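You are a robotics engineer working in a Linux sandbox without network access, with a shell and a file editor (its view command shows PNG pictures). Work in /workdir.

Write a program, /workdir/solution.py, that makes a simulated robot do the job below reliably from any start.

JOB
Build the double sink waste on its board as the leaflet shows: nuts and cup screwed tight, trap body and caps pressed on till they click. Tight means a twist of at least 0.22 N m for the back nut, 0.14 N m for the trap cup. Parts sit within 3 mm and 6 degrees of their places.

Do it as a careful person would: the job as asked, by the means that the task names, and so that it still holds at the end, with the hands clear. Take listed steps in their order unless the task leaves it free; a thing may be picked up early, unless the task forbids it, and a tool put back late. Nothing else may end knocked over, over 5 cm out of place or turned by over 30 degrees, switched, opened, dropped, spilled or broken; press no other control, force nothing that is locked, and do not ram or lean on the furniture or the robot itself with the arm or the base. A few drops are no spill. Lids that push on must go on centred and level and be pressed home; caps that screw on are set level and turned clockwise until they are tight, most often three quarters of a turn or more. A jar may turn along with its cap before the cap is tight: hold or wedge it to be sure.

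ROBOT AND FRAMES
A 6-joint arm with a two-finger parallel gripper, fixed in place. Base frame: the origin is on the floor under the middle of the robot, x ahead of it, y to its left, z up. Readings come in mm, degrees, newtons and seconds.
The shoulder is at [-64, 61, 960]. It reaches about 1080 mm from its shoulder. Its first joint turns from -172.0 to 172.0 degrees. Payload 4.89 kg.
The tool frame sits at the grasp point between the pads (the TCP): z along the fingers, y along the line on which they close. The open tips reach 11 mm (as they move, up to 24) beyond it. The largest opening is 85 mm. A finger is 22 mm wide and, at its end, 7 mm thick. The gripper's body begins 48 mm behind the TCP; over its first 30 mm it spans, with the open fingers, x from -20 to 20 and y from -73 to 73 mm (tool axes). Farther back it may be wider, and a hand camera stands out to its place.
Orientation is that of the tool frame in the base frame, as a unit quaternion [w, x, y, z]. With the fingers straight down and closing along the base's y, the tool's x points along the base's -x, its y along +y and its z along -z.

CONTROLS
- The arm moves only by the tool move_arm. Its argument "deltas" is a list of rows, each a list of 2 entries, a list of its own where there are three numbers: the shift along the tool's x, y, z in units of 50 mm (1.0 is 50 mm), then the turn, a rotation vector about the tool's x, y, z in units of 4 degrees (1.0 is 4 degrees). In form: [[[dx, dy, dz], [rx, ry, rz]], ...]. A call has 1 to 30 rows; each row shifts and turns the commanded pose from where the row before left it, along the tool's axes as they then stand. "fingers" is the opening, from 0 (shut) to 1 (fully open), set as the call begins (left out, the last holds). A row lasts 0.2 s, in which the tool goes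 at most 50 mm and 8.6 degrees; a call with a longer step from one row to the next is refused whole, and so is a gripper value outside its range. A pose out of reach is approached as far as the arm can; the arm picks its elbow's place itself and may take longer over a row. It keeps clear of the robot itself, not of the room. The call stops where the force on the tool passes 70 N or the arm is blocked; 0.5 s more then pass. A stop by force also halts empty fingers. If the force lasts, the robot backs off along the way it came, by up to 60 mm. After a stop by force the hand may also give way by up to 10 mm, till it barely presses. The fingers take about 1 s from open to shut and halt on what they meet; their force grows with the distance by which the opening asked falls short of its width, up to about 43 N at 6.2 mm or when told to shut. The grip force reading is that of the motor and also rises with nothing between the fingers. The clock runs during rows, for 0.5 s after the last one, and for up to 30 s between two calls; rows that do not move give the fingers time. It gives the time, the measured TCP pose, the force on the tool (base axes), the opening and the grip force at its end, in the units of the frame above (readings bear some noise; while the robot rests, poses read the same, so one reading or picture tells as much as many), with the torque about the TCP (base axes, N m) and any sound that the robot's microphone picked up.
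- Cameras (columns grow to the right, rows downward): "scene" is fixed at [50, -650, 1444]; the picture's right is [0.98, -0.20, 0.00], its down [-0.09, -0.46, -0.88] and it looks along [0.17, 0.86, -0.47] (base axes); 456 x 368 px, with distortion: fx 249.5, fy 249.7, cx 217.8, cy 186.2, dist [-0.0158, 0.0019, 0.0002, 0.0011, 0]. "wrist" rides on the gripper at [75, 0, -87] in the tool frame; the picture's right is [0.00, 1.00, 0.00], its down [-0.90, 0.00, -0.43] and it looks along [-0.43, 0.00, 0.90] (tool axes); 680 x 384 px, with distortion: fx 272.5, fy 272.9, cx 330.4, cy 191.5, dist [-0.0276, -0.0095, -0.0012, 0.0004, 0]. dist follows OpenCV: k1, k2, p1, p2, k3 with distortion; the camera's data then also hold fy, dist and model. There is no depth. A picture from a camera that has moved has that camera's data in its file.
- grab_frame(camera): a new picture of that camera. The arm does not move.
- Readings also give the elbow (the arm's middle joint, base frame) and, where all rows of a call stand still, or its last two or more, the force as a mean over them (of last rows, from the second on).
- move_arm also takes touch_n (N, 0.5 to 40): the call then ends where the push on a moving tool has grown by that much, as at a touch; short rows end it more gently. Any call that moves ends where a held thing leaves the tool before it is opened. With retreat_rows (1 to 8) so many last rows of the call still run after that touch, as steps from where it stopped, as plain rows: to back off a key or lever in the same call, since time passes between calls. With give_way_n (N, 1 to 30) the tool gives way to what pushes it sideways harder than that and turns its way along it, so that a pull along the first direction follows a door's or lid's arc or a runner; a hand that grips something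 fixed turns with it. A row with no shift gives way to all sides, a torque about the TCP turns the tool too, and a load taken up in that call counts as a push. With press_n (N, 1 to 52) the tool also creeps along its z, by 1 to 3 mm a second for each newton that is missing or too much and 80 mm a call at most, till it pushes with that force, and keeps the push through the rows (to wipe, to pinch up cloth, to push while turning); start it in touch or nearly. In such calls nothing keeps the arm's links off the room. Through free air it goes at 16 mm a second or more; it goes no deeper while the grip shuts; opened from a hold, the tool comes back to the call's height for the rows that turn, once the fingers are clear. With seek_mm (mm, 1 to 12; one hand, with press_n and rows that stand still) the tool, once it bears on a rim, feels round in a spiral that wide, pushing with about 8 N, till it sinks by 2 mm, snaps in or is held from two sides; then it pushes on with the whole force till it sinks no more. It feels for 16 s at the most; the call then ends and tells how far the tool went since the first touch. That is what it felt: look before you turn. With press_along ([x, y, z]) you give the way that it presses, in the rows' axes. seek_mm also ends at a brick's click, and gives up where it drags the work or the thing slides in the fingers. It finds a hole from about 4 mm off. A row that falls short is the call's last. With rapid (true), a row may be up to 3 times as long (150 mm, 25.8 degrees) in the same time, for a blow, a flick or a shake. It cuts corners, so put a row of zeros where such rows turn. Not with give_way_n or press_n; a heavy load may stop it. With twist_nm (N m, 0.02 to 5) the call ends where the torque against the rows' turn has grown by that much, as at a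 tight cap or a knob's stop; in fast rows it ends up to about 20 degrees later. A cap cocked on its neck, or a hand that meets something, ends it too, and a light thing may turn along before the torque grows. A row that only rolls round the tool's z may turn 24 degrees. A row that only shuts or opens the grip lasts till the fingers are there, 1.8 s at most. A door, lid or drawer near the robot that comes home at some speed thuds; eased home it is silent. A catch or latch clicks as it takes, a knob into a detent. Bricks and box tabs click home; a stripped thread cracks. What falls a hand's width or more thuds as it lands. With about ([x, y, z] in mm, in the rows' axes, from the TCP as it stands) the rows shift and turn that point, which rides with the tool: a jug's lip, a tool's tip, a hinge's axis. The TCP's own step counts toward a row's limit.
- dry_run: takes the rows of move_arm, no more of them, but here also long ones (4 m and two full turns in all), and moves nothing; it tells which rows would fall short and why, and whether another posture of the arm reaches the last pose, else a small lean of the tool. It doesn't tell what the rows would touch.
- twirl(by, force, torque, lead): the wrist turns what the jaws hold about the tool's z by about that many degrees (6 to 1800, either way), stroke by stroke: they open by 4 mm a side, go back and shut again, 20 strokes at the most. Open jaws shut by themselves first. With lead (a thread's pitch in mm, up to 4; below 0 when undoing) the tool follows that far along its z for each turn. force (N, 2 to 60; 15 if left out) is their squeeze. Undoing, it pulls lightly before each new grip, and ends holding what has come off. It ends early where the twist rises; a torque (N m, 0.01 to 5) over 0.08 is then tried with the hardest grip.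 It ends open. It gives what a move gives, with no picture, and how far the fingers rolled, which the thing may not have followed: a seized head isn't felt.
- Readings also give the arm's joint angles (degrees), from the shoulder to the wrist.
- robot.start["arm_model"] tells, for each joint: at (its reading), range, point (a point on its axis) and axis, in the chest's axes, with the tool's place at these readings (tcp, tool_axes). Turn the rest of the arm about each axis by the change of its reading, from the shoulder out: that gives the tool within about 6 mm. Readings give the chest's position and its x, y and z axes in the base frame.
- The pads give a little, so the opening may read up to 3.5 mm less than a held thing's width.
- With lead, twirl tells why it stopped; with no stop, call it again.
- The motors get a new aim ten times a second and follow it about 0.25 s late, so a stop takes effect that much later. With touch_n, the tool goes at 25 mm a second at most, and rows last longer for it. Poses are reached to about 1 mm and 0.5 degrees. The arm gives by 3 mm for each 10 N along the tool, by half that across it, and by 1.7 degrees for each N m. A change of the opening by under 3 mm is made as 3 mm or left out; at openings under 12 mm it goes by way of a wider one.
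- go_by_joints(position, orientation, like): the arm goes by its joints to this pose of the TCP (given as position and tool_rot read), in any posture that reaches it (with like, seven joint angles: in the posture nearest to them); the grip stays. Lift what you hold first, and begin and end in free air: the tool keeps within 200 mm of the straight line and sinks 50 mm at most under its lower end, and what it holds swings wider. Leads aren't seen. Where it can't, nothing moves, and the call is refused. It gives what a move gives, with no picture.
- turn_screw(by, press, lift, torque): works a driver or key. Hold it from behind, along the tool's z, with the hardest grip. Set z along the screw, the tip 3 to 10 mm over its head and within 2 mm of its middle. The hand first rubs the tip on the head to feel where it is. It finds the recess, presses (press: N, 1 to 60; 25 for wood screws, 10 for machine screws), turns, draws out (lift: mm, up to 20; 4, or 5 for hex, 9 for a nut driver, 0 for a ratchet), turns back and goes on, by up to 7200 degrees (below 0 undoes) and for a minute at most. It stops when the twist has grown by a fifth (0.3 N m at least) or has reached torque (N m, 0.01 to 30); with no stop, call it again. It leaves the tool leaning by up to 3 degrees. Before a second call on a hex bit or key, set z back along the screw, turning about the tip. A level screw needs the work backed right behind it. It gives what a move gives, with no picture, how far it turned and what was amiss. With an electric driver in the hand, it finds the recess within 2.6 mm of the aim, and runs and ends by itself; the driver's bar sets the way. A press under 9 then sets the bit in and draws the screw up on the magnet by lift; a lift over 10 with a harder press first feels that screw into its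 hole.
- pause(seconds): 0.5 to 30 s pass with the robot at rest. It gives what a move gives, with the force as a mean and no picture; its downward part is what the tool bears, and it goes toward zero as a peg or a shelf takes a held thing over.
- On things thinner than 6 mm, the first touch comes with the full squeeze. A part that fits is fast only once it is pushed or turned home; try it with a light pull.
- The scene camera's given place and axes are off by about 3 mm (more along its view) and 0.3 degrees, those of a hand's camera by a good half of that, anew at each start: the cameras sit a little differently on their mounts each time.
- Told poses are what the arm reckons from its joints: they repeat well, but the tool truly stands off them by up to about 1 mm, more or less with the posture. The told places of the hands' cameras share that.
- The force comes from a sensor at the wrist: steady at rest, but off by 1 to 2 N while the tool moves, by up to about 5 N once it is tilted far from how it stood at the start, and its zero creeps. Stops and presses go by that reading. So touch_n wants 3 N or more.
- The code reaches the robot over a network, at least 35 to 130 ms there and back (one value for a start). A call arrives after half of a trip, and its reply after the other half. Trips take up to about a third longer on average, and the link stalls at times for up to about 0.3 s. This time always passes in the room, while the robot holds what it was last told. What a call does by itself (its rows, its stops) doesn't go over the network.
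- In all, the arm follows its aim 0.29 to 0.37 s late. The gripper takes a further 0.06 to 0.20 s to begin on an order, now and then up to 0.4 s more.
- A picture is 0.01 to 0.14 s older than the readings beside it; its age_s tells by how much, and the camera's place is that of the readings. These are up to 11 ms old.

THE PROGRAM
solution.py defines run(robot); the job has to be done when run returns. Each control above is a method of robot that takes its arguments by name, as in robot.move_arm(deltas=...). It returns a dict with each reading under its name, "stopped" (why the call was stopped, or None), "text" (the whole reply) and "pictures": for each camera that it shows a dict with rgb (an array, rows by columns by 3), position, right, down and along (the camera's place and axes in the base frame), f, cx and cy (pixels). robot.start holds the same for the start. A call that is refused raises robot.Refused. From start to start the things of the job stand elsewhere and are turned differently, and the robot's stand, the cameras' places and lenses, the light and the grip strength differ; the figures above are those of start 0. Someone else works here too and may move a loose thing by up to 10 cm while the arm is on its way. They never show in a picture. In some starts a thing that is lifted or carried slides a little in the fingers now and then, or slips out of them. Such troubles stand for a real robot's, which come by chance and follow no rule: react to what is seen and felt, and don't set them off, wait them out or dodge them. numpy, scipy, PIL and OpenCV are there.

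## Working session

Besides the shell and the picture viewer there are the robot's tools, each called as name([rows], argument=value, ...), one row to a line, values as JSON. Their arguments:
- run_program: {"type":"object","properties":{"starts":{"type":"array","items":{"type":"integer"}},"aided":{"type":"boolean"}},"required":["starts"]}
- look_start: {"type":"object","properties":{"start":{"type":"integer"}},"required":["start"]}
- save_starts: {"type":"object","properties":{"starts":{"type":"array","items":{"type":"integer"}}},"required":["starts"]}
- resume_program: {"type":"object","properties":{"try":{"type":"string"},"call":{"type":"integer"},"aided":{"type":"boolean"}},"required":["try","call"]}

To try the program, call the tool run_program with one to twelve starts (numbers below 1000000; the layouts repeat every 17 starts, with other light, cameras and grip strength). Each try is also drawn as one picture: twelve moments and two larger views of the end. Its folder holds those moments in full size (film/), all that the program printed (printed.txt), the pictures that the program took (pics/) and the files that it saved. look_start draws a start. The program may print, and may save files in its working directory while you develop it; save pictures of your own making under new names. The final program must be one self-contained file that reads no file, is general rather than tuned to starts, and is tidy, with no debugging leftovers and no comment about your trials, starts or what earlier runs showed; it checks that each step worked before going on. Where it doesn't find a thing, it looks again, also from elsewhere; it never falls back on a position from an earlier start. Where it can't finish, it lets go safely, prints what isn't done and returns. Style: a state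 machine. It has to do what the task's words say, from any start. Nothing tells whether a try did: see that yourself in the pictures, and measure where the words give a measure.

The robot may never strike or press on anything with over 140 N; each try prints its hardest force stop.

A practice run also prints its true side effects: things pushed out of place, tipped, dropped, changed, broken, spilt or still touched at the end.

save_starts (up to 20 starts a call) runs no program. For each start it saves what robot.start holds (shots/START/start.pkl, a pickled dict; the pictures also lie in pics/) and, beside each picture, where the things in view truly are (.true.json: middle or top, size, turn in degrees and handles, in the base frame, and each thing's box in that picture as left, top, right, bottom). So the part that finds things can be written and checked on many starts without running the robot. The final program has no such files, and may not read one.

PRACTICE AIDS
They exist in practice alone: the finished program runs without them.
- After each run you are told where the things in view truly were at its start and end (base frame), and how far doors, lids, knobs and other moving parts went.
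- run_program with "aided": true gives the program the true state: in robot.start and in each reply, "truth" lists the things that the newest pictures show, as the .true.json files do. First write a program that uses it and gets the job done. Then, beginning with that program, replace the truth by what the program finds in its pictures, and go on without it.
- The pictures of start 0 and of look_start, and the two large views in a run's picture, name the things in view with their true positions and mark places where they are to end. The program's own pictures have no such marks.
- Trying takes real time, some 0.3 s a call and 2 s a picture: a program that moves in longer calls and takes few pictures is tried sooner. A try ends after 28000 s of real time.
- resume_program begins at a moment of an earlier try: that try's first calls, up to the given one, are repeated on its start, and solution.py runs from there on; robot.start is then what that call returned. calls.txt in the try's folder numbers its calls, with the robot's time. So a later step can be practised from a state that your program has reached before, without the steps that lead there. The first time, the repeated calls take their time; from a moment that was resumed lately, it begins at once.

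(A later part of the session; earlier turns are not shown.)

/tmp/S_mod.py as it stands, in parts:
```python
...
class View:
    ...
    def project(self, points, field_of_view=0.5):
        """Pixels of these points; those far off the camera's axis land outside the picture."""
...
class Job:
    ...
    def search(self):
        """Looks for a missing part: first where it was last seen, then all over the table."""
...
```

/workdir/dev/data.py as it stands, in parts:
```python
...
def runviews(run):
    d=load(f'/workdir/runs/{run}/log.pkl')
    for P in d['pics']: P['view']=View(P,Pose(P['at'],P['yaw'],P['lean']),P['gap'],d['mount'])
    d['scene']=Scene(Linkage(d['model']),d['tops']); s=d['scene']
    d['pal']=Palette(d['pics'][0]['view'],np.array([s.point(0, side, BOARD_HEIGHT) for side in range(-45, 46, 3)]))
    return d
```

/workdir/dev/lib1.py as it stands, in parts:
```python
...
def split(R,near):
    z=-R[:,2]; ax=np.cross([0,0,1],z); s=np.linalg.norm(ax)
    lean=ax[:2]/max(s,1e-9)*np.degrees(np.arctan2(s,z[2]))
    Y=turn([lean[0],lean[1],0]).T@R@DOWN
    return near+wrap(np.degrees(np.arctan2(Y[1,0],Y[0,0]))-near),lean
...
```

```bash
cd /workdir; grep -n "==\|!!" runs/035_start58/trace.txt | tail -75 | head -30; n=$(grep -n "slipped" runs/035_start58/trace.txt | head -1 | cut -d: -f1); sed -n "$((n-25)),$((n+75))p" runs/035_start58/trace.txt | cut -c1-260
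```

```text
394:== put_on seal ring [610.6 680.4 719. ]
404:== check seal ring [610.6 680.4 719. ]
413:== choose seal ring [610.6 680.4 719. ]
414:== pick twin pipe [865.5 415.6 719. ]
428:== put_on twin pipe [865.3 415.6 719. ]
438:== check twin pipe [865.3 415.6 719. ]
447:== choose twin pipe [865.3 415.6 719. ]
448:== pick blanking cap [630.5 322.8 719. ]
462:== put_on blanking cap [630.3 322.9 719. ]
472:== check blanking cap [630.3 322.9 719. ]
481:== choose blanking cap [630.3 322.9 719. ]
482:== pick blanking cap [634.7 401.9 719. ]
497:== put_on blanking cap [633.5 402.5 719. ]
500:!! Slipped the part slipped out of the fingers
501:== recover blanking cap [633.5 402.5 719. ]
504:== choose blanking cap [633.5 402.5 719. ]
505:== search  
511:== choose  
512:== pick blanking cap [679.7 502.6 719. ]
526:== put_on blanking cap [680.1 502.2 719. ]
537:!! Setback the blanking cap does not go on
538:== recover blanking cap [680.1 502.2 719. ]
539:== set_aside blanking cap [680.1 502.2 719. ]
552:== choose blanking cap [655.6 500.  719. ]
553:== pick blanking cap [655.6 500.  719. ]
567:== put_on blanking cap [655.7 500.6 719. ]
578:!! Setback the blanking cap does not go on
579:== recover blanking cap [655.7 500.6 719. ]
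580:== set_aside blanking cap [655.7 500.6 719. ]
593:== choose blanking cap [655.3 500.1 719. ]
   lower slack [0.33, -0.17, 0.16] err [0.19, -0.79, -0.24] False
 322  636.8 n6  [760.9, 282.7, 889.1] y28.0 l0.1 F [0.2 0.4 0.6] Mz 0.02 g 12.7 {'touch_n': 4} row 5: TOUCH 
   lower slack [0.12, 0.5, 0.32] err [0.59, 0.31, 6.26] True
   -> feel_top 864.27 
 323  639.4 n10 [761.0, 282.6, 887.4] y28.1 l0.4 F [-3.3 -1.  18.9] Mz 0.02 g 13.3 {'press_n': 22.0}  {'heard': 'snap'}
 324  640.5 n2  [760.4, 283.3, 900.8] y28.0 l0.2 F [ 0.   0.1 -0.6] Mz 0.0 g 12.7   
== choose blanking cap [630.3 322.9 719. ]
== pick blanking cap [634.7 401.9 719. ]
 325  641.8 n1  [760.7, 283.0, 902.1] y28.0 l0.2 F [ 0.2  0.4 -0.6] Mz 0.0 g 12.7   
 326  643.4 n4  [633.7, 402.0, 901.8] y34.0 l0.2 F [0.2 0.6 0. ] Mz 0.0 g 40.9 {'gap': 40.5}  
 327  648.9 n12 [635.0, 401.7, 782.8] y34.0 l0.1 F [-0.3  0.   0.1] Mz 0.03 g 40.9 {'touch_n': 10}  
 328 PIC 54 [760.0, 282.0, 855.0] z[846.0, 864.0] tilt 0 yaw -21.0 | [634.0, 401.0, 729.0] z[720.0, 738.0] tilt 0 yaw 18.0
   fit blanking cap [633.6 401.8 719. ] yaw 0.0 share 1.00
   -> locate 1.1 [633.6 401.8 719. ]
 329  649.9 n1  [633.8, 401.2, 772.3] y34.0 l0.1 F [ 0.1  0.3 -0.3] Mz 0.02 g 40.9   
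 330  651.8 n6  [633.3, 402.4, 747.7] y34.0 l0.1 F [ 0.   0.3 -0.2] Mz 0.02 g 40.9 {'touch_n': 6.0}  
   lower slack [-0.14, 0.51, 0.74] err [-0.33, 0.57, 0.47] False
 331 PIC 55 [760.0, 282.0, 855.0] z[846.0, 864.0] tilt 0 yaw -21.0 | [634.0, 401.0, 729.0] z[720.0, 738.0] tilt 0 yaw 18.0
   fit blanking cap [633.8 402.  719. ] yaw -0.0 share 0.90
   -> locate 0.25 [633.8 402.  719. ]
 332  653.4 n2  [633.3, 402.4, 747.7] y34.0 l0.1 F [ 0.1  0.3 -0.2] Mz 0.03 g 26.7 {'gap': 0}  
 333  654.5 n2  [633.6, 402.4, 772.7] y34.0 l0.1 F [ 0.1  0.1 -0.5] Mz 0.0 g 26.7   
== put_on blanking cap [633.5 402.5 719. ]
 334  656.2 n5  [633.0, 402.0, 907.8] y34.0 l0.1 F [-0.1  0.7 -0.8] Mz 0.02 g 26.7   
 335  657.8 n5  [750.7, 417.3, 908.3] y34.0 l0.3 F [-0.2  0.2  0. ] Mz 0.01 g 0.0  row 5: the held thing left the tool {'heard': 'thud'}
!! Slipped the part slipped out of the fingers
== recover blanking cap [633.5 402.5 719. ]
 336  659.4 n2  [750.9, 417.2, 908.3] y34.0 l0.2 F [ 0.1  0.3 -0.3] Mz 0.0 g 40.0 {'gap': 40.5}  
 337  660.3 n1  [750.8, 417.2, 918.1] y34.0 l0.2 F [ 0.1  0.1 -0.5] Mz 0.0 g 40.0   
== choose blanking cap [633.5 402.5 719. ]
== search  
 338  661.6 n1  [751.1, 417.5, 948.6] y34.0 l0.2 F [ 0.   0.3 -0.7] Mz 0.02 g 40.0   
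 339  663.8 n8  [750.9, 417.6, 949.2] y-28.8 l0.2 F [ 0.5  0.1 -0.8] Mz 0.0 g 84.9 {'gap': 85.0}  
 340 PIC 56 
 341  667.6 n15 [750.8, 417.7, 949.1] y91.1 l0.2 F [ 0.   0.6 -1. ] Mz 0.0 g 84.9 {'gap': 85.0}  
 342 PIC 57 
== choose  
== pick blanking cap [679.7 502.6 719. ]
 343  672.0 n12 [680.3, 502.6, 948.5] y-0.6 l0.0 F [ 0.   0.2 -0.6] Mz 0.01 g 41.2 {'gap': 40.5}  
 344  679.3 n17 [680.0, 503.0, 783.6] y-0.5 l0.0 F [ 0.1  0.  -0.1] Mz 0.02 g 41.2 {'touch_n': 10}  
 345 PIC 58 [760.0, 282.0, 855.0] z[846.0, 864.0] tilt 0 yaw -21.0 | [679.0, 502.0, 729.0] z[720.0, 738.0] tilt 180 yaw -88.0
   fit blanking cap [680.2 502.8 719. ] yaw -0.0 share 1.00
   -> locate 0.45 [680.2 502.8 719. ]
 346  680.3 n1  [679.9, 503.1, 774.0] y-0.5 l0.0 F [ 0.3  0.4 -0.2] Mz 0.02 g 41.2   
 347  682.2 n6  [680.5, 502.1, 747.5] y-0.5 l0.0 F [0.5 0.4 0. ] Mz 0.03 g 41.2 {'touch_n': 6.0}  
   lower slack [0.2, -0.24, -0.62] err [0.35, -0.7, 0.27] False
 348 PIC 59 [760.0, 282.0, 855.0] z[846.0, 864.0] tilt 0 yaw -21.0 | [679.0, 502.0, 729.0] z[720.0, 738.0] tilt 180 yaw -88.0
   fit blanking cap [680.1 502.9 719. ] yaw -0.0 share 0.86
   -> locate 0.14 [680.1 502.9 719. ]
 349  684.0 n2  [680.4, 502.2, 746.6] y-1.0 l0.0 F [ 0.3  0.5 -0. ] Mz 0.03 g 26.7 {'gap': 0}  
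 350  685.1 n2  [680.1, 502.2, 772.1] y-1.0 l0.0 F [ 0.2  0.6 -0.5] Mz 0.0 g 26.7   
== put_on blanking cap [680.1 502.2 719. ]
 351  686.9 n5  [680.5, 502.2, 906.8] y-1.0 l0.1 F [ 0.2  0.4 -0.5] Mz 0.0 g 26.7   
 352  688.3 n4  [761.0, 417.6, 906.6] y-1.0 l0.1 F [ 0.   0.4 -0.2] Mz 0.01 g 26.7   
 353  689.6 n3  [760.8, 418.1, 897.1] y-1.0 l0.0 F [ 0.3  0.9 -0.2] Mz 0.02 g 26.7   
 354 PIC 60 [760.0, 282.0, 855.0] z[846.0, 864.0] tilt 0 yaw -21.0 | [760.0, 418.0, 880.0] z[870.0, 889.0] tilt 180 yaw -88.0
   INHAND blanking cap tool xyz [ 0.5 -0.1 -1.5] tilt 180 yaw 
 355  691.9 n11 [760.5, 419.2, 886.3] y-1.0 l0.0 F [0.4 1.  0.9] Mz 0.02 g 26.7 {'touch_n': 5} row 8: TOUCH 
   lower slack [-0.08, 0.23, -0.4] err [-0.2, 0.82, 16.7] True
 356  709.1 n3  [762.2, 424.3, 886.5] y-1.0 l0.1 F [0.  0.4 7.6] Mz 0.02 g 26.7 {'press_n': 8, 'seek_mm': 5}  {'the tool went since the first touch': [1.6, 5.2, 0.3]}
 357  726.0 n3  [759.2, 428.7, 886.0] y-1.0 l0.1 F [0.3 0.6 7.7] Mz 0.0 g 26.7 {'press_n': 8, 'seek_mm': 5}  {'the tool went since the first touch': [-3.1, 4.4, -0.3]}
 358  727.2 n3  [758.9, 428.7, 913.3] y-1.0 l0.0 F [ 0.1  0.6 -0.2] Mz 0.03 g 26.7   
!! Setback the blanking cap does not go on
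== recover blanking cap [680.1 502.2 719. ]
== set_aside blanking cap [680.1 502.2 719. ]
 359  729.0 n5  [655.5, 500.4, 912.9] y-0.1 l0.2 F [ 0.4  0.6 -0.4] Mz 0.01 g 26.7   
 360  732.6 n8  [655.6, 500.0, 838.5] y-0.1 l0.1 F [0.2 0.7 0.3] Mz 0.03 g 26.7 {'touch_n': 10}  
 361 PIC 61 [760.0, 283.0, 855.0] z[846.0, 864.0] tilt 0 yaw -21.0 | [655.0, 500.0, 821.0] z[812.0, 830.0] tilt 180 yaw -87.0
   INHAND blanking cap tool xyz [ 0.3 -0.  -1.1] tilt 180 yaw 
 362  736.6 n16 [655.6, 501.1, 762.6] y-0.1 l0.1 F [ 0.6  0.6 -0.2] Mz 0.04 g 26.7 {'touch_n': 6}  
   lower slack [0.05, 0.31, 0.08] err [-0.07, 0.71, 1.0] False
 363 PIC 62 [760.0, 283.0, 855.0] z[846.0, 864.0] tilt 0 yaw -21.0 | [655.0, 501.0, 745.0] z[736.0, 754.0] tilt 180 yaw -87.0
   INHAND blanking cap tool xyz [ 0.3 -0.1 -1. ] tilt 180 yaw 
 364  739.1 n10 [655.9, 500.0, 746.5] y-0.1 l0.0 F [0.7 0.5 0.5] Mz 0.02 g 26.7 {'touch_n': 5} row 9: TOUCH 
   lower slack [0.1, -0.32, -0.74] err [0.23, -0.39, 7.9] True
 365  740.5 n2  [655.9, 500.0, 746.5] y-0.1 l0.1 F [0.6 0.6 0.3] Mz 0.02 g 38.8 {'gap': 38.5}  
 366  741.6 n2  [655.8, 500.0, 773.0] y-0.1 l0.1 F [ 0.1  0.9 -0.6] Mz 0.01 g 38.8   
== choose blanking cap [655.6 500.  719. ]
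== pick blanking cap [655.6 500.  719. ]
 367  743.0 n1  [655.8, 499.9, 783.4] y-0.1 l0.0 F [ 0.1  0.6 -0.5] Mz 0.01 g 38.8   
 368  744.8 n6  [655.9, 499.9, 783.4] y40.2 l0.1 F [0.4 0.5 0. ] Mz 0.01 g 38.8 {'gap': 40.5}  
 369 PIC 63 [760.0, 283.0, 855.0] z[846.0, 864.0] tilt 0 yaw -21.0 | [655.0, 500.0, 729.0] z[720.0, 738.0] tilt 180 yaw -87.0
   fit blanking cap [655.3 500.8 719. ] yaw 0.8 share 0.90
   -> locate 0.86 [655.3 500.8 719. ]
 370  745.8 n1  [655.6, 500.8, 772.8] y40.2 l0.0 F [-0.1  0.7  0. ] Mz 0.02 g 38.8   
 371  747.7 n6  [655.9, 500.8, 747.5] y40.2 l0.0 F [0.4 0.5 0. ] Mz 0.02 g 38.8 {'touch_n': 6.0}  
   lower slack [-0.26, 0.0, 0.34] err [0.62, -0.01, 0.27] False
 372 PIC 64 [760.0, 283.0, 855.0] z[846.0, 864.0] tilt 0 yaw -21.0 | [655.0, 500.0, 729.0] z[720.0, 738.0] tilt 180 yaw -87.0
   fit blanking cap [655.3 501.2 719. ] yaw 0.8 share 0.86
   -> locate 0.36 [655.3 501.2 719. ]
 373  749.3 n2  [655.9, 500.8, 747.6] y40.1 l0.1 F [0.2 0.6 0. ] Mz 0.02 g 26.7 {'gap': 0}  
 374  750.4 n2  [655.1, 500.5, 772.3] y40.1 l0.0 F [ 0.6  0.8 -0.8] Mz 0.01 g 26.7   
== put_on blanking cap [655.7 500.6 719. ]
 375  752.1 n5  [654.6, 500.3, 907.8] y40.1 l0.0 F [ 0.   0.7 -0.4] Mz 0.01 g 26.7   
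 376  753.8 n5  [760.3, 418.4, 907.8] y40.2 l0.0 F [ 0.5  0.9 -0.5] Mz 0.02 g 26.7   
 377  755.1 n3  [760.4, 418.6, 897.4] y40.2 l0.1 F [0.2 0.4 0. ] Mz 0.02 g 26.7   
 378 PIC 65 [760.0, 283.0, 855.0] z[846.0, 864.0] tilt 0 yaw -21.0 | [759.0, 418.0, 879.0] z[870.0, 888.0] tilt 180 yaw -87.0
   INHAND blanking cap tool xyz [ 1.2  0.5 -1.2] tilt 180 yaw 
 379  757.1 n10 [760.2, 418.6, 887.2] y40.2 l0.1 F [0.8 0.9 1. ] Mz 0.02 g 26.7 {'touch_n': 5} row 7: TOUCH 
   lower slack [0.12, -0.03, 0.16] err [-0.35, 0.04, 16.6] True
 380  774.4 n3  [765.5, 416.1, 887.0] y40.1 l0.4 F [0.1 0.5 7.6] Mz 0.0 g 26.7 {'press_n': 8, 'seek_mm': 5}  {'the tool went since the first touch': [5.1, -2.5, 0.0]}
```

```bash
cd /workdir; cat dev/mont.py; cat > /tmp/t7.py <<'E'
import sys; sys.path.insert(0,'/workdir/dev')
from data import *
d=runviews('035_start58'); ims=[]
def crop(v,c,size=(90,90),z=3):
    p=v.project(np.array([c],float))[0]; im=cv2.getRectSubPix(v.rgb,size,tuple(p))[...,::-1]
    return cv2.resize(im,None,fx=z,fy=z,interpolation=cv2.INTER_CUBIC).clip(0,255).astype(np.uint8)[::-1,::-1].copy()
for i,c in ((54,(634,401,729)),(55,(634,401,729)),(56,(679,502,729)),(57,(679,502,729)),(58,(679,502,729)),(59,(679,502,729)),(63,(655,500,729)),(64,(655,500,729))):
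    ims.append(crop(d['pics'][i]['view'],c))
for i,P in enumerate(d['pics']):
    if P['tag']=='pick' and P['part'][0] in('back nut','seal ring','gasket') and len(ims)<16 and i%2: ims.append(crop(P['view'],P['part'][1]+(0,0,8),(180,180),1.5))
cv2.imwrite('/tmp/m.png',np.vstack([np.hstack((ims+[0*ims[0]]*8)[k:k+4]) for k in (0,4,8,12)]))
E
OMP_NUM_THREADS=1 python /tmp/t7.py
```

```text
import sys,cv2,numpy as np
# mont.py out ncols scale files...
def mont(ims,n):
    h=max(i.shape[0] for i in ims);w=max(i.shape[1] for i in ims)
    R=(len(ims)+n-1)//n
    M=np.zeros((R*h,n*w,3),np.uint8)
    for k,i in enumerate(ims): M[k//n*h:k//n*h+i.shape[0],k%n*w:k%n*w+i.shape[1]]=i
    return M
if __name__=='__main__':
    out,n,sc=sys.argv[1],int(sys.argv[2]),float(sys.argv[3])
    fl=[f for f in sys.argv[4:] if f!='-r']
    ims=[cv2.resize(cv2.imread(f),None,fx=sc,fy=sc,interpolation=cv2.INTER_CUBIC if sc>1 else cv2.INTER_AREA) for f in fl]
    if '-r' in sys.argv: ims=[i[::-1,::-1].copy() for i in ims]
    for i,f in zip(ims,fl): cv2.putText(i,f.split('/')[-1][:-4],(5,15),0,0.5,(0,255,255),1)
    cv2.imwrite(out,mont(ims,n))
```

View /tmp/m.png

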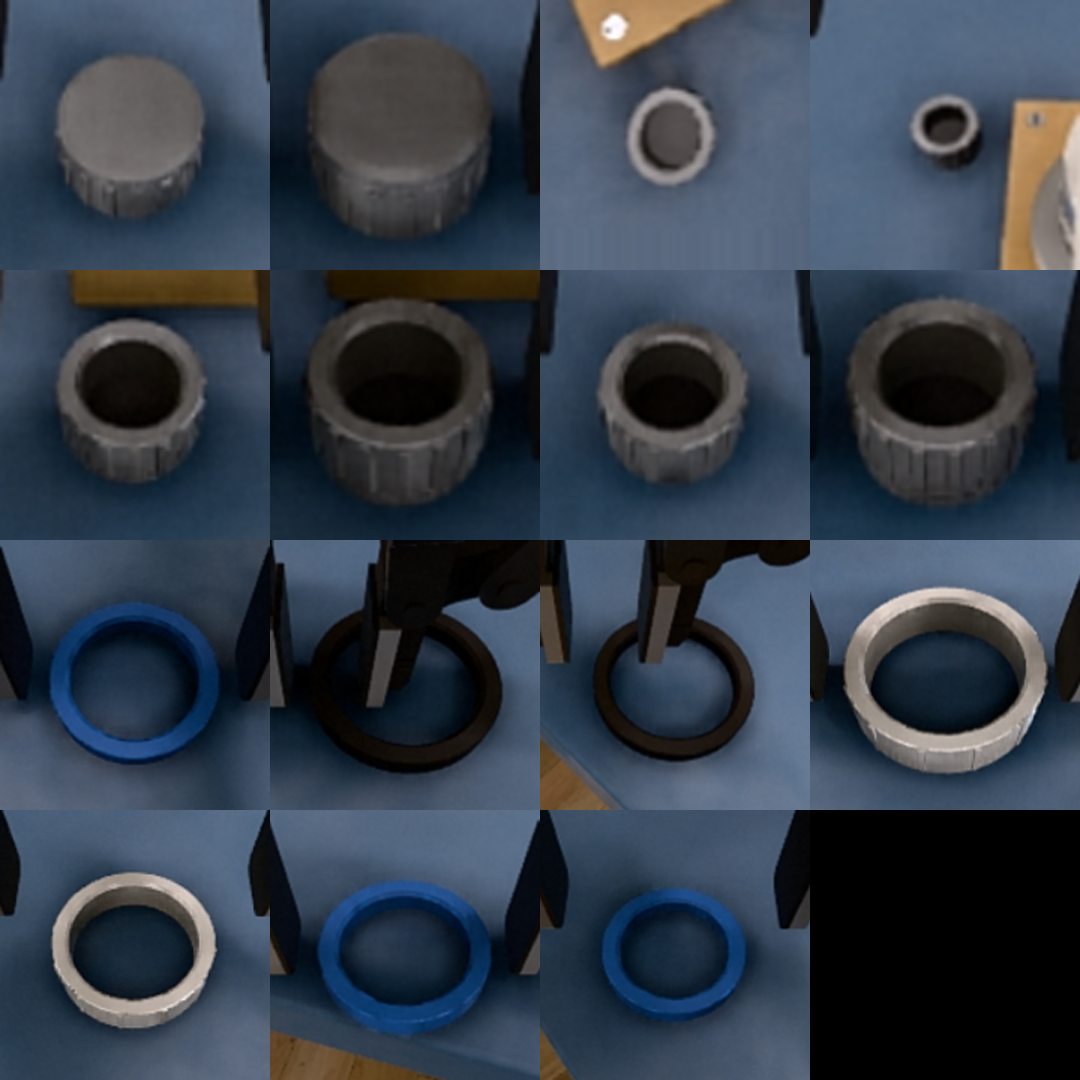

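```bash
cd /workdir; ls shots | head -30; ls shots/1/pics 2>/dev/null | head; python dev/mont.py /tmp/m.png 3 1 $(for n in 1 2 3 4 5 6; do ls shots/$n/pics/*scene.png; done); grep -h INHAND runs/035_*/trace.txt | awk '{print}' | sed 's/.*INHAND//' | python -c "
import sys,re
for l in sys.stdin:
    v=[float(x) for x in re.search(r'\[(.*)\]',l).group(1).split()]; t=int(re.search(r'tilt (\d+)',l).group(1))
    if max(abs(v[0]),abs(v[1]))>1.6 or abs(v[2])>2.5 or 1<t<179: print(l.strip())
"
```

```text
0
1
10
11
12
13
14
15
16
2
3
4
5
6
7
8
9
000_scene.json
000_scene.png
000_scene.true.json
000_wrist.json
000_wrist.png
000_wrist.true.json
trap cup tool xyz [-2.4  0.  -0.6] tilt 0 yaw
```

View /tmp/m.png

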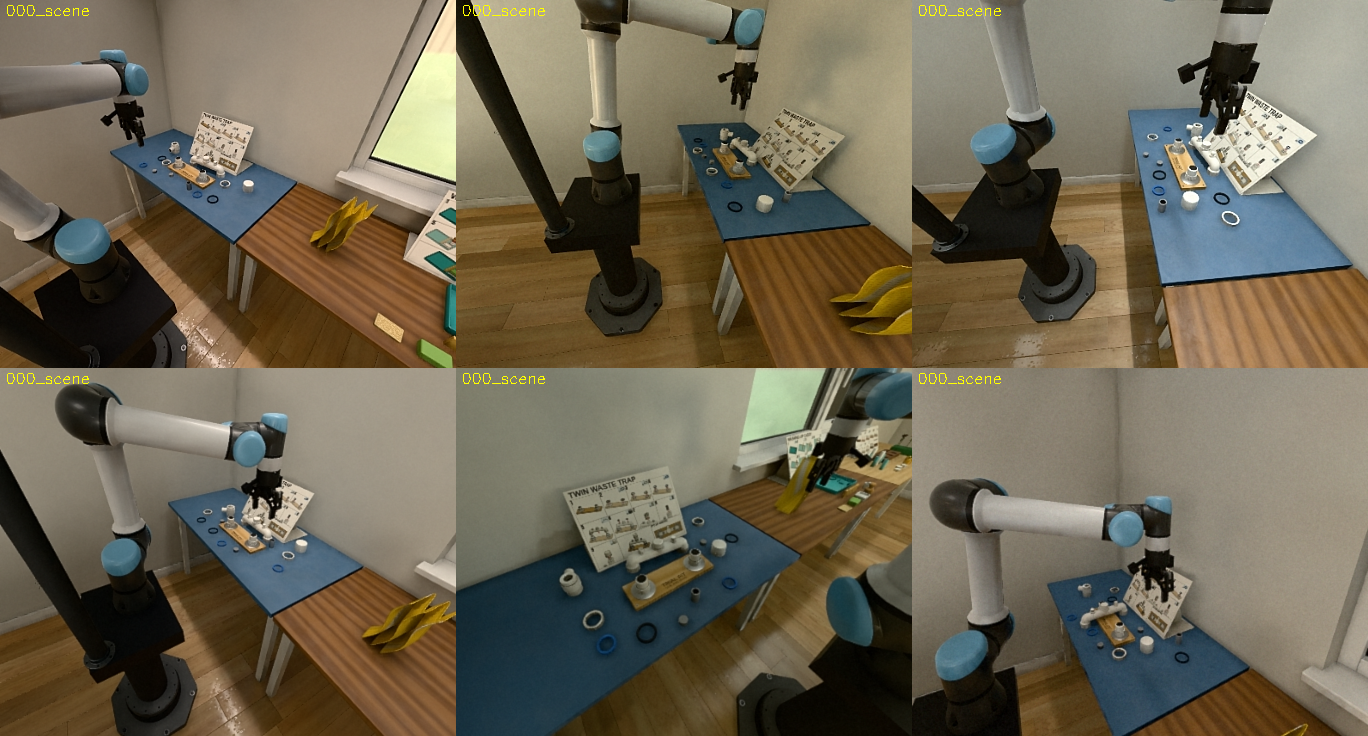

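```bash
cd /workdir; cp -r src /tmp/src_v1; cp -r src dev/src_v1; cat dev/sub.py; cat /tmp/sv.py; cat /tmp/pl.py; cat /tmp/e_drop.py
```

```text
def sub(p,*pairs):
    p='/workdir/'+p; s=open(p).read()
    for a,b in pairs:
        assert s.count(a)==1,(p,a,s.count(a)); s=s.replace(a,b)
    open(p,'w').write(s)
import sys,time; sys.path.insert(0,'/workdir/dev')
from data import *
def sets(k):
    for n in range(k,17,2):
        d=dataset(n); V=[P['view'] for P in d['pics'] if P['tag'] in('survey','over')]; pal=palette_of(d)
        true=[true_part(t) for t in d['things'] if t['name']!='leaflet']
        yield n,V,pal,true,Scene(Linkage(MODEL),d['tops'])
    for run in sorted(glob.glob('/workdir/runs/0[2-9]*/log.pkl'))[k::2]:
        run=run.split('/')[-2]
        if run<'028' or run[:3] in('029','030'): continue
        try: d=runviews(run)
        except Exception as e: continue
        S=[P for P in d['pics'] if P['tag']=='survey'][:7]
        if len(S)<7 or not S[0]['truth']: continue
        T={}
        for P in d['pics'][:16]:
            for t in P['truth'] or []:
                if t['name'] in BY: T[(t['name'],tuple(np.round(np.array(t['centre'])/10)))]=t
        yield run,[P['view'] for P in S]+[d['pics'][0]['view']],d['pal'],[true_part(t) for t in T.values()],d['scene']
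MODEL=load('/workdir/runs/028_start51/log.pkl')['model']
for n,V,pal,true,sc in sets(int(sys.argv[1])):
    t0=time.time(); sc.leaflet=find_leaflet(V,pal,sc.middle,sc.back); sc.edge=find_table_edge(V,pal,sc.middle); s=''
    for k in KINDS:
        F=find_parts(k,V,pal,sc.middle,560,sc.parts(),sc.is_open)
        for i,(f,q) in enumerate(F):
            e=min(apart(f.foot,t.foot) for t in true if t.kind is k)
            if i<k.count: s+=' %s %.2f%s'%(k.name.split()[-1][:4],q,'' if e<3 else '!!%.0f'%e)
            else: s+=' [x%.2f%s]'%(q,' TRUE' if e<5 else '')
        if len(F)<k.count: s+=' MISSING '+k.name
        sc.loose+=[t for t in true if t.kind is k]
    print(n,'%.0fs'%(time.time()-t0),s,flush=True)
import sys,time; sys.path.insert(0,'/workdir/dev')
from data import *
for n in range(17):
    d=dataset(n); st=pickle.load(open(f'/workdir/shots/{n}/start.pkl','rb')); K=Linkage(st); t0=time.time()
    tops=d['tops'].copy(); tops[:,2]=797; S=Scene(K,tops)
    V=[P['view'] for P in d['pics'] if P['tag'] in('survey','over')]; pal=palette_of(d)
    S.leaflet=find_leaflet(V,pal,S.middle,S.back)
    S.edge=find_table_edge(V,pal,S.middle)
    S.loose=[true_part(t) for t in d['things'] if t['name']!='leaflet']; s=''
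    E=(np.c_[S.edge[:,0],np.zeros(len(S.edge))]-S.middle)@rotation(S.back*UP); s+=' edge %s %s'%(E.min(0)[:2].round(),E.max(0)[:2].round())
    for p in list(S.loose):
        g=S.plan_grip(p); w=S.in_the_way(p)
        if g is None or w:
            g=S.plan_grip(p,leans=(0,10,15,20,25,30,35,40,45,50,55))
            s+=f'\n    {p.kind.name} way={w} {g and (round(g[0]),g[1])}'
            if g:
                G=Grip(p,grip_pose(p,*g)); s+=' room %.0f'%clearance(K.balls(G.pose,p.kind.width+13),S.pillars(p)); sp=S.plan_spot(G)
                if sp is None: s+=' NO SPOT'; continue
                R=S.plan_route(hover(G.pose,p.kind),G.pose_for(sp[0]+20*UP,sp[1]),p.kind.width,G)
                s+=' from %s to %s %d z %.0f n%d'%(((p.foot-S.middle)@rotation(S.back*UP))[:2].round(),((sp[0]-S.middle)@rotation(S.back*UP))[:2].round(),sp[1],R[0].at[2],len(R)); p.foot=sp[0]; p.yaw+=sp[1]
    s+='\n   '
    for f in LEAFLET:
        for side in f.sides:
            seat=S.seat(f,side); p=min([p for p in S.loose if p.kind is f.kind],key=lambda p:apart(p.foot,seat.foot))
            g=S.plan_grip(p,seat)
            if g is None: s+=' NOGRIP '+p.kind.name; continue
            G=Grip(p,grip_pose(p,*g)); tn=S.plan_turn(G,seat)
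            R=S.plan_route(hover(G.pose,p.kind),G.pose_for(at_height(seat.foot,720+f.entry+14),tn),p.kind.width,G)
            s+=' %s r%.0f +%.0f%s'%(p.kind.name.split()[-1][:3],clearance(K.balls(G.pose,p.kind.width+13),S.pillars(p)),R[0].at[2]-R[-1].at[2],'d' if len(R)>3 else '')
            S.loose.remove(p); S.built.append(seat)
    print(n,'%.0fs'%(time.time()-t0),s,flush=True)
def run(robot):
    J=Job(robot); JOB[0]=J; a=J.arm
    try:
        J.find_board(); J.survey(); sc=J.scene
        rng=np.random.default_rng(int(abs(sum(p.foot[0] for p in sc.loose))))
        for kind in (CAP,CAP,TUBE,CUP,BODY,NUT,PIPE,CAP,TUBE,CUP,BODY,CAP,TUBE,CUP):
            c=[p for p in sc.loose if p.kind is kind and sc.plan_grip(p) and not getattr(p,'odd',0)]
            if not c: continue
            J.part=p=c[rng.integers(len(c))]; J.moving_aside=True
            try: J.pick()
            except Setback as e: J.rise(60); continue
            fit=[f for f in LEAFLET if f.kind is kind][0]; seat=sc.seat(fit,fit.sides[0])
            z=a.pose.at[2]-25+fit.entry+20
            a.holding=False
            J.go(J.linkage.within_reach(a.aim.raised_to(z)))
            d=unit(at_height(seat.foot-p.foot,0)); start=a.pose.at.copy()
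            a.move(a.aim.moved(120*d),step=30,gap=85)
            a.set_gap(85)
            out=[]
            for sk in (-60,60):
                J.go(J.linkage.within_reach(Pose(at_height(start+50*d,sc.table+260),J.linkage.azimuth(start)+sk))); a.picture()
                out+=[t for t in LOG[-1]['truth'] if t['name']==kind.name]
            if not out: tr('RESULT',kind.name,'unseen'); print(kind.name,'unseen'); sc.loose.remove(p); continue
            t=min(out,key=lambda t:apart(t['centre'],start+40*d)); loc=(np.array(t['centre'])-sc.middle)@rotation(sc.back*UP)
            print(kind.name,'moved %.0f'%apart(t['centre'],start),'tilt',t['tilt'],'at',loc.round())
            cen=np.array(t['centre'],float)
            if kind is BODY and t['tilt']<5: cen-=14.5*heading(t['yaw']+90)
            p.foot=at_height(cen,t['foot_top_z'][0] if t['tilt']<5 else sc.table); p.yaw=t['yaw']+90*(kind is BODY); p.odd=t['tilt']>5
            if p.odd:
                for sk in (-120,0,120):
                    J._state='odd '+kind.name; J.look_down_on(p.foot,190,sk)
    except Exception: tr(traceback.format_exc()); print(traceback.format_exc())
    pickle.dump(dict(pics=LOG,mount=J.mount,tops=np.array([w.foot+75*UP for w in J.scene.wastes]),model={k:robot.start[k] for k in('arm_model','chest position')}),open('log.pkl','wb'))
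```

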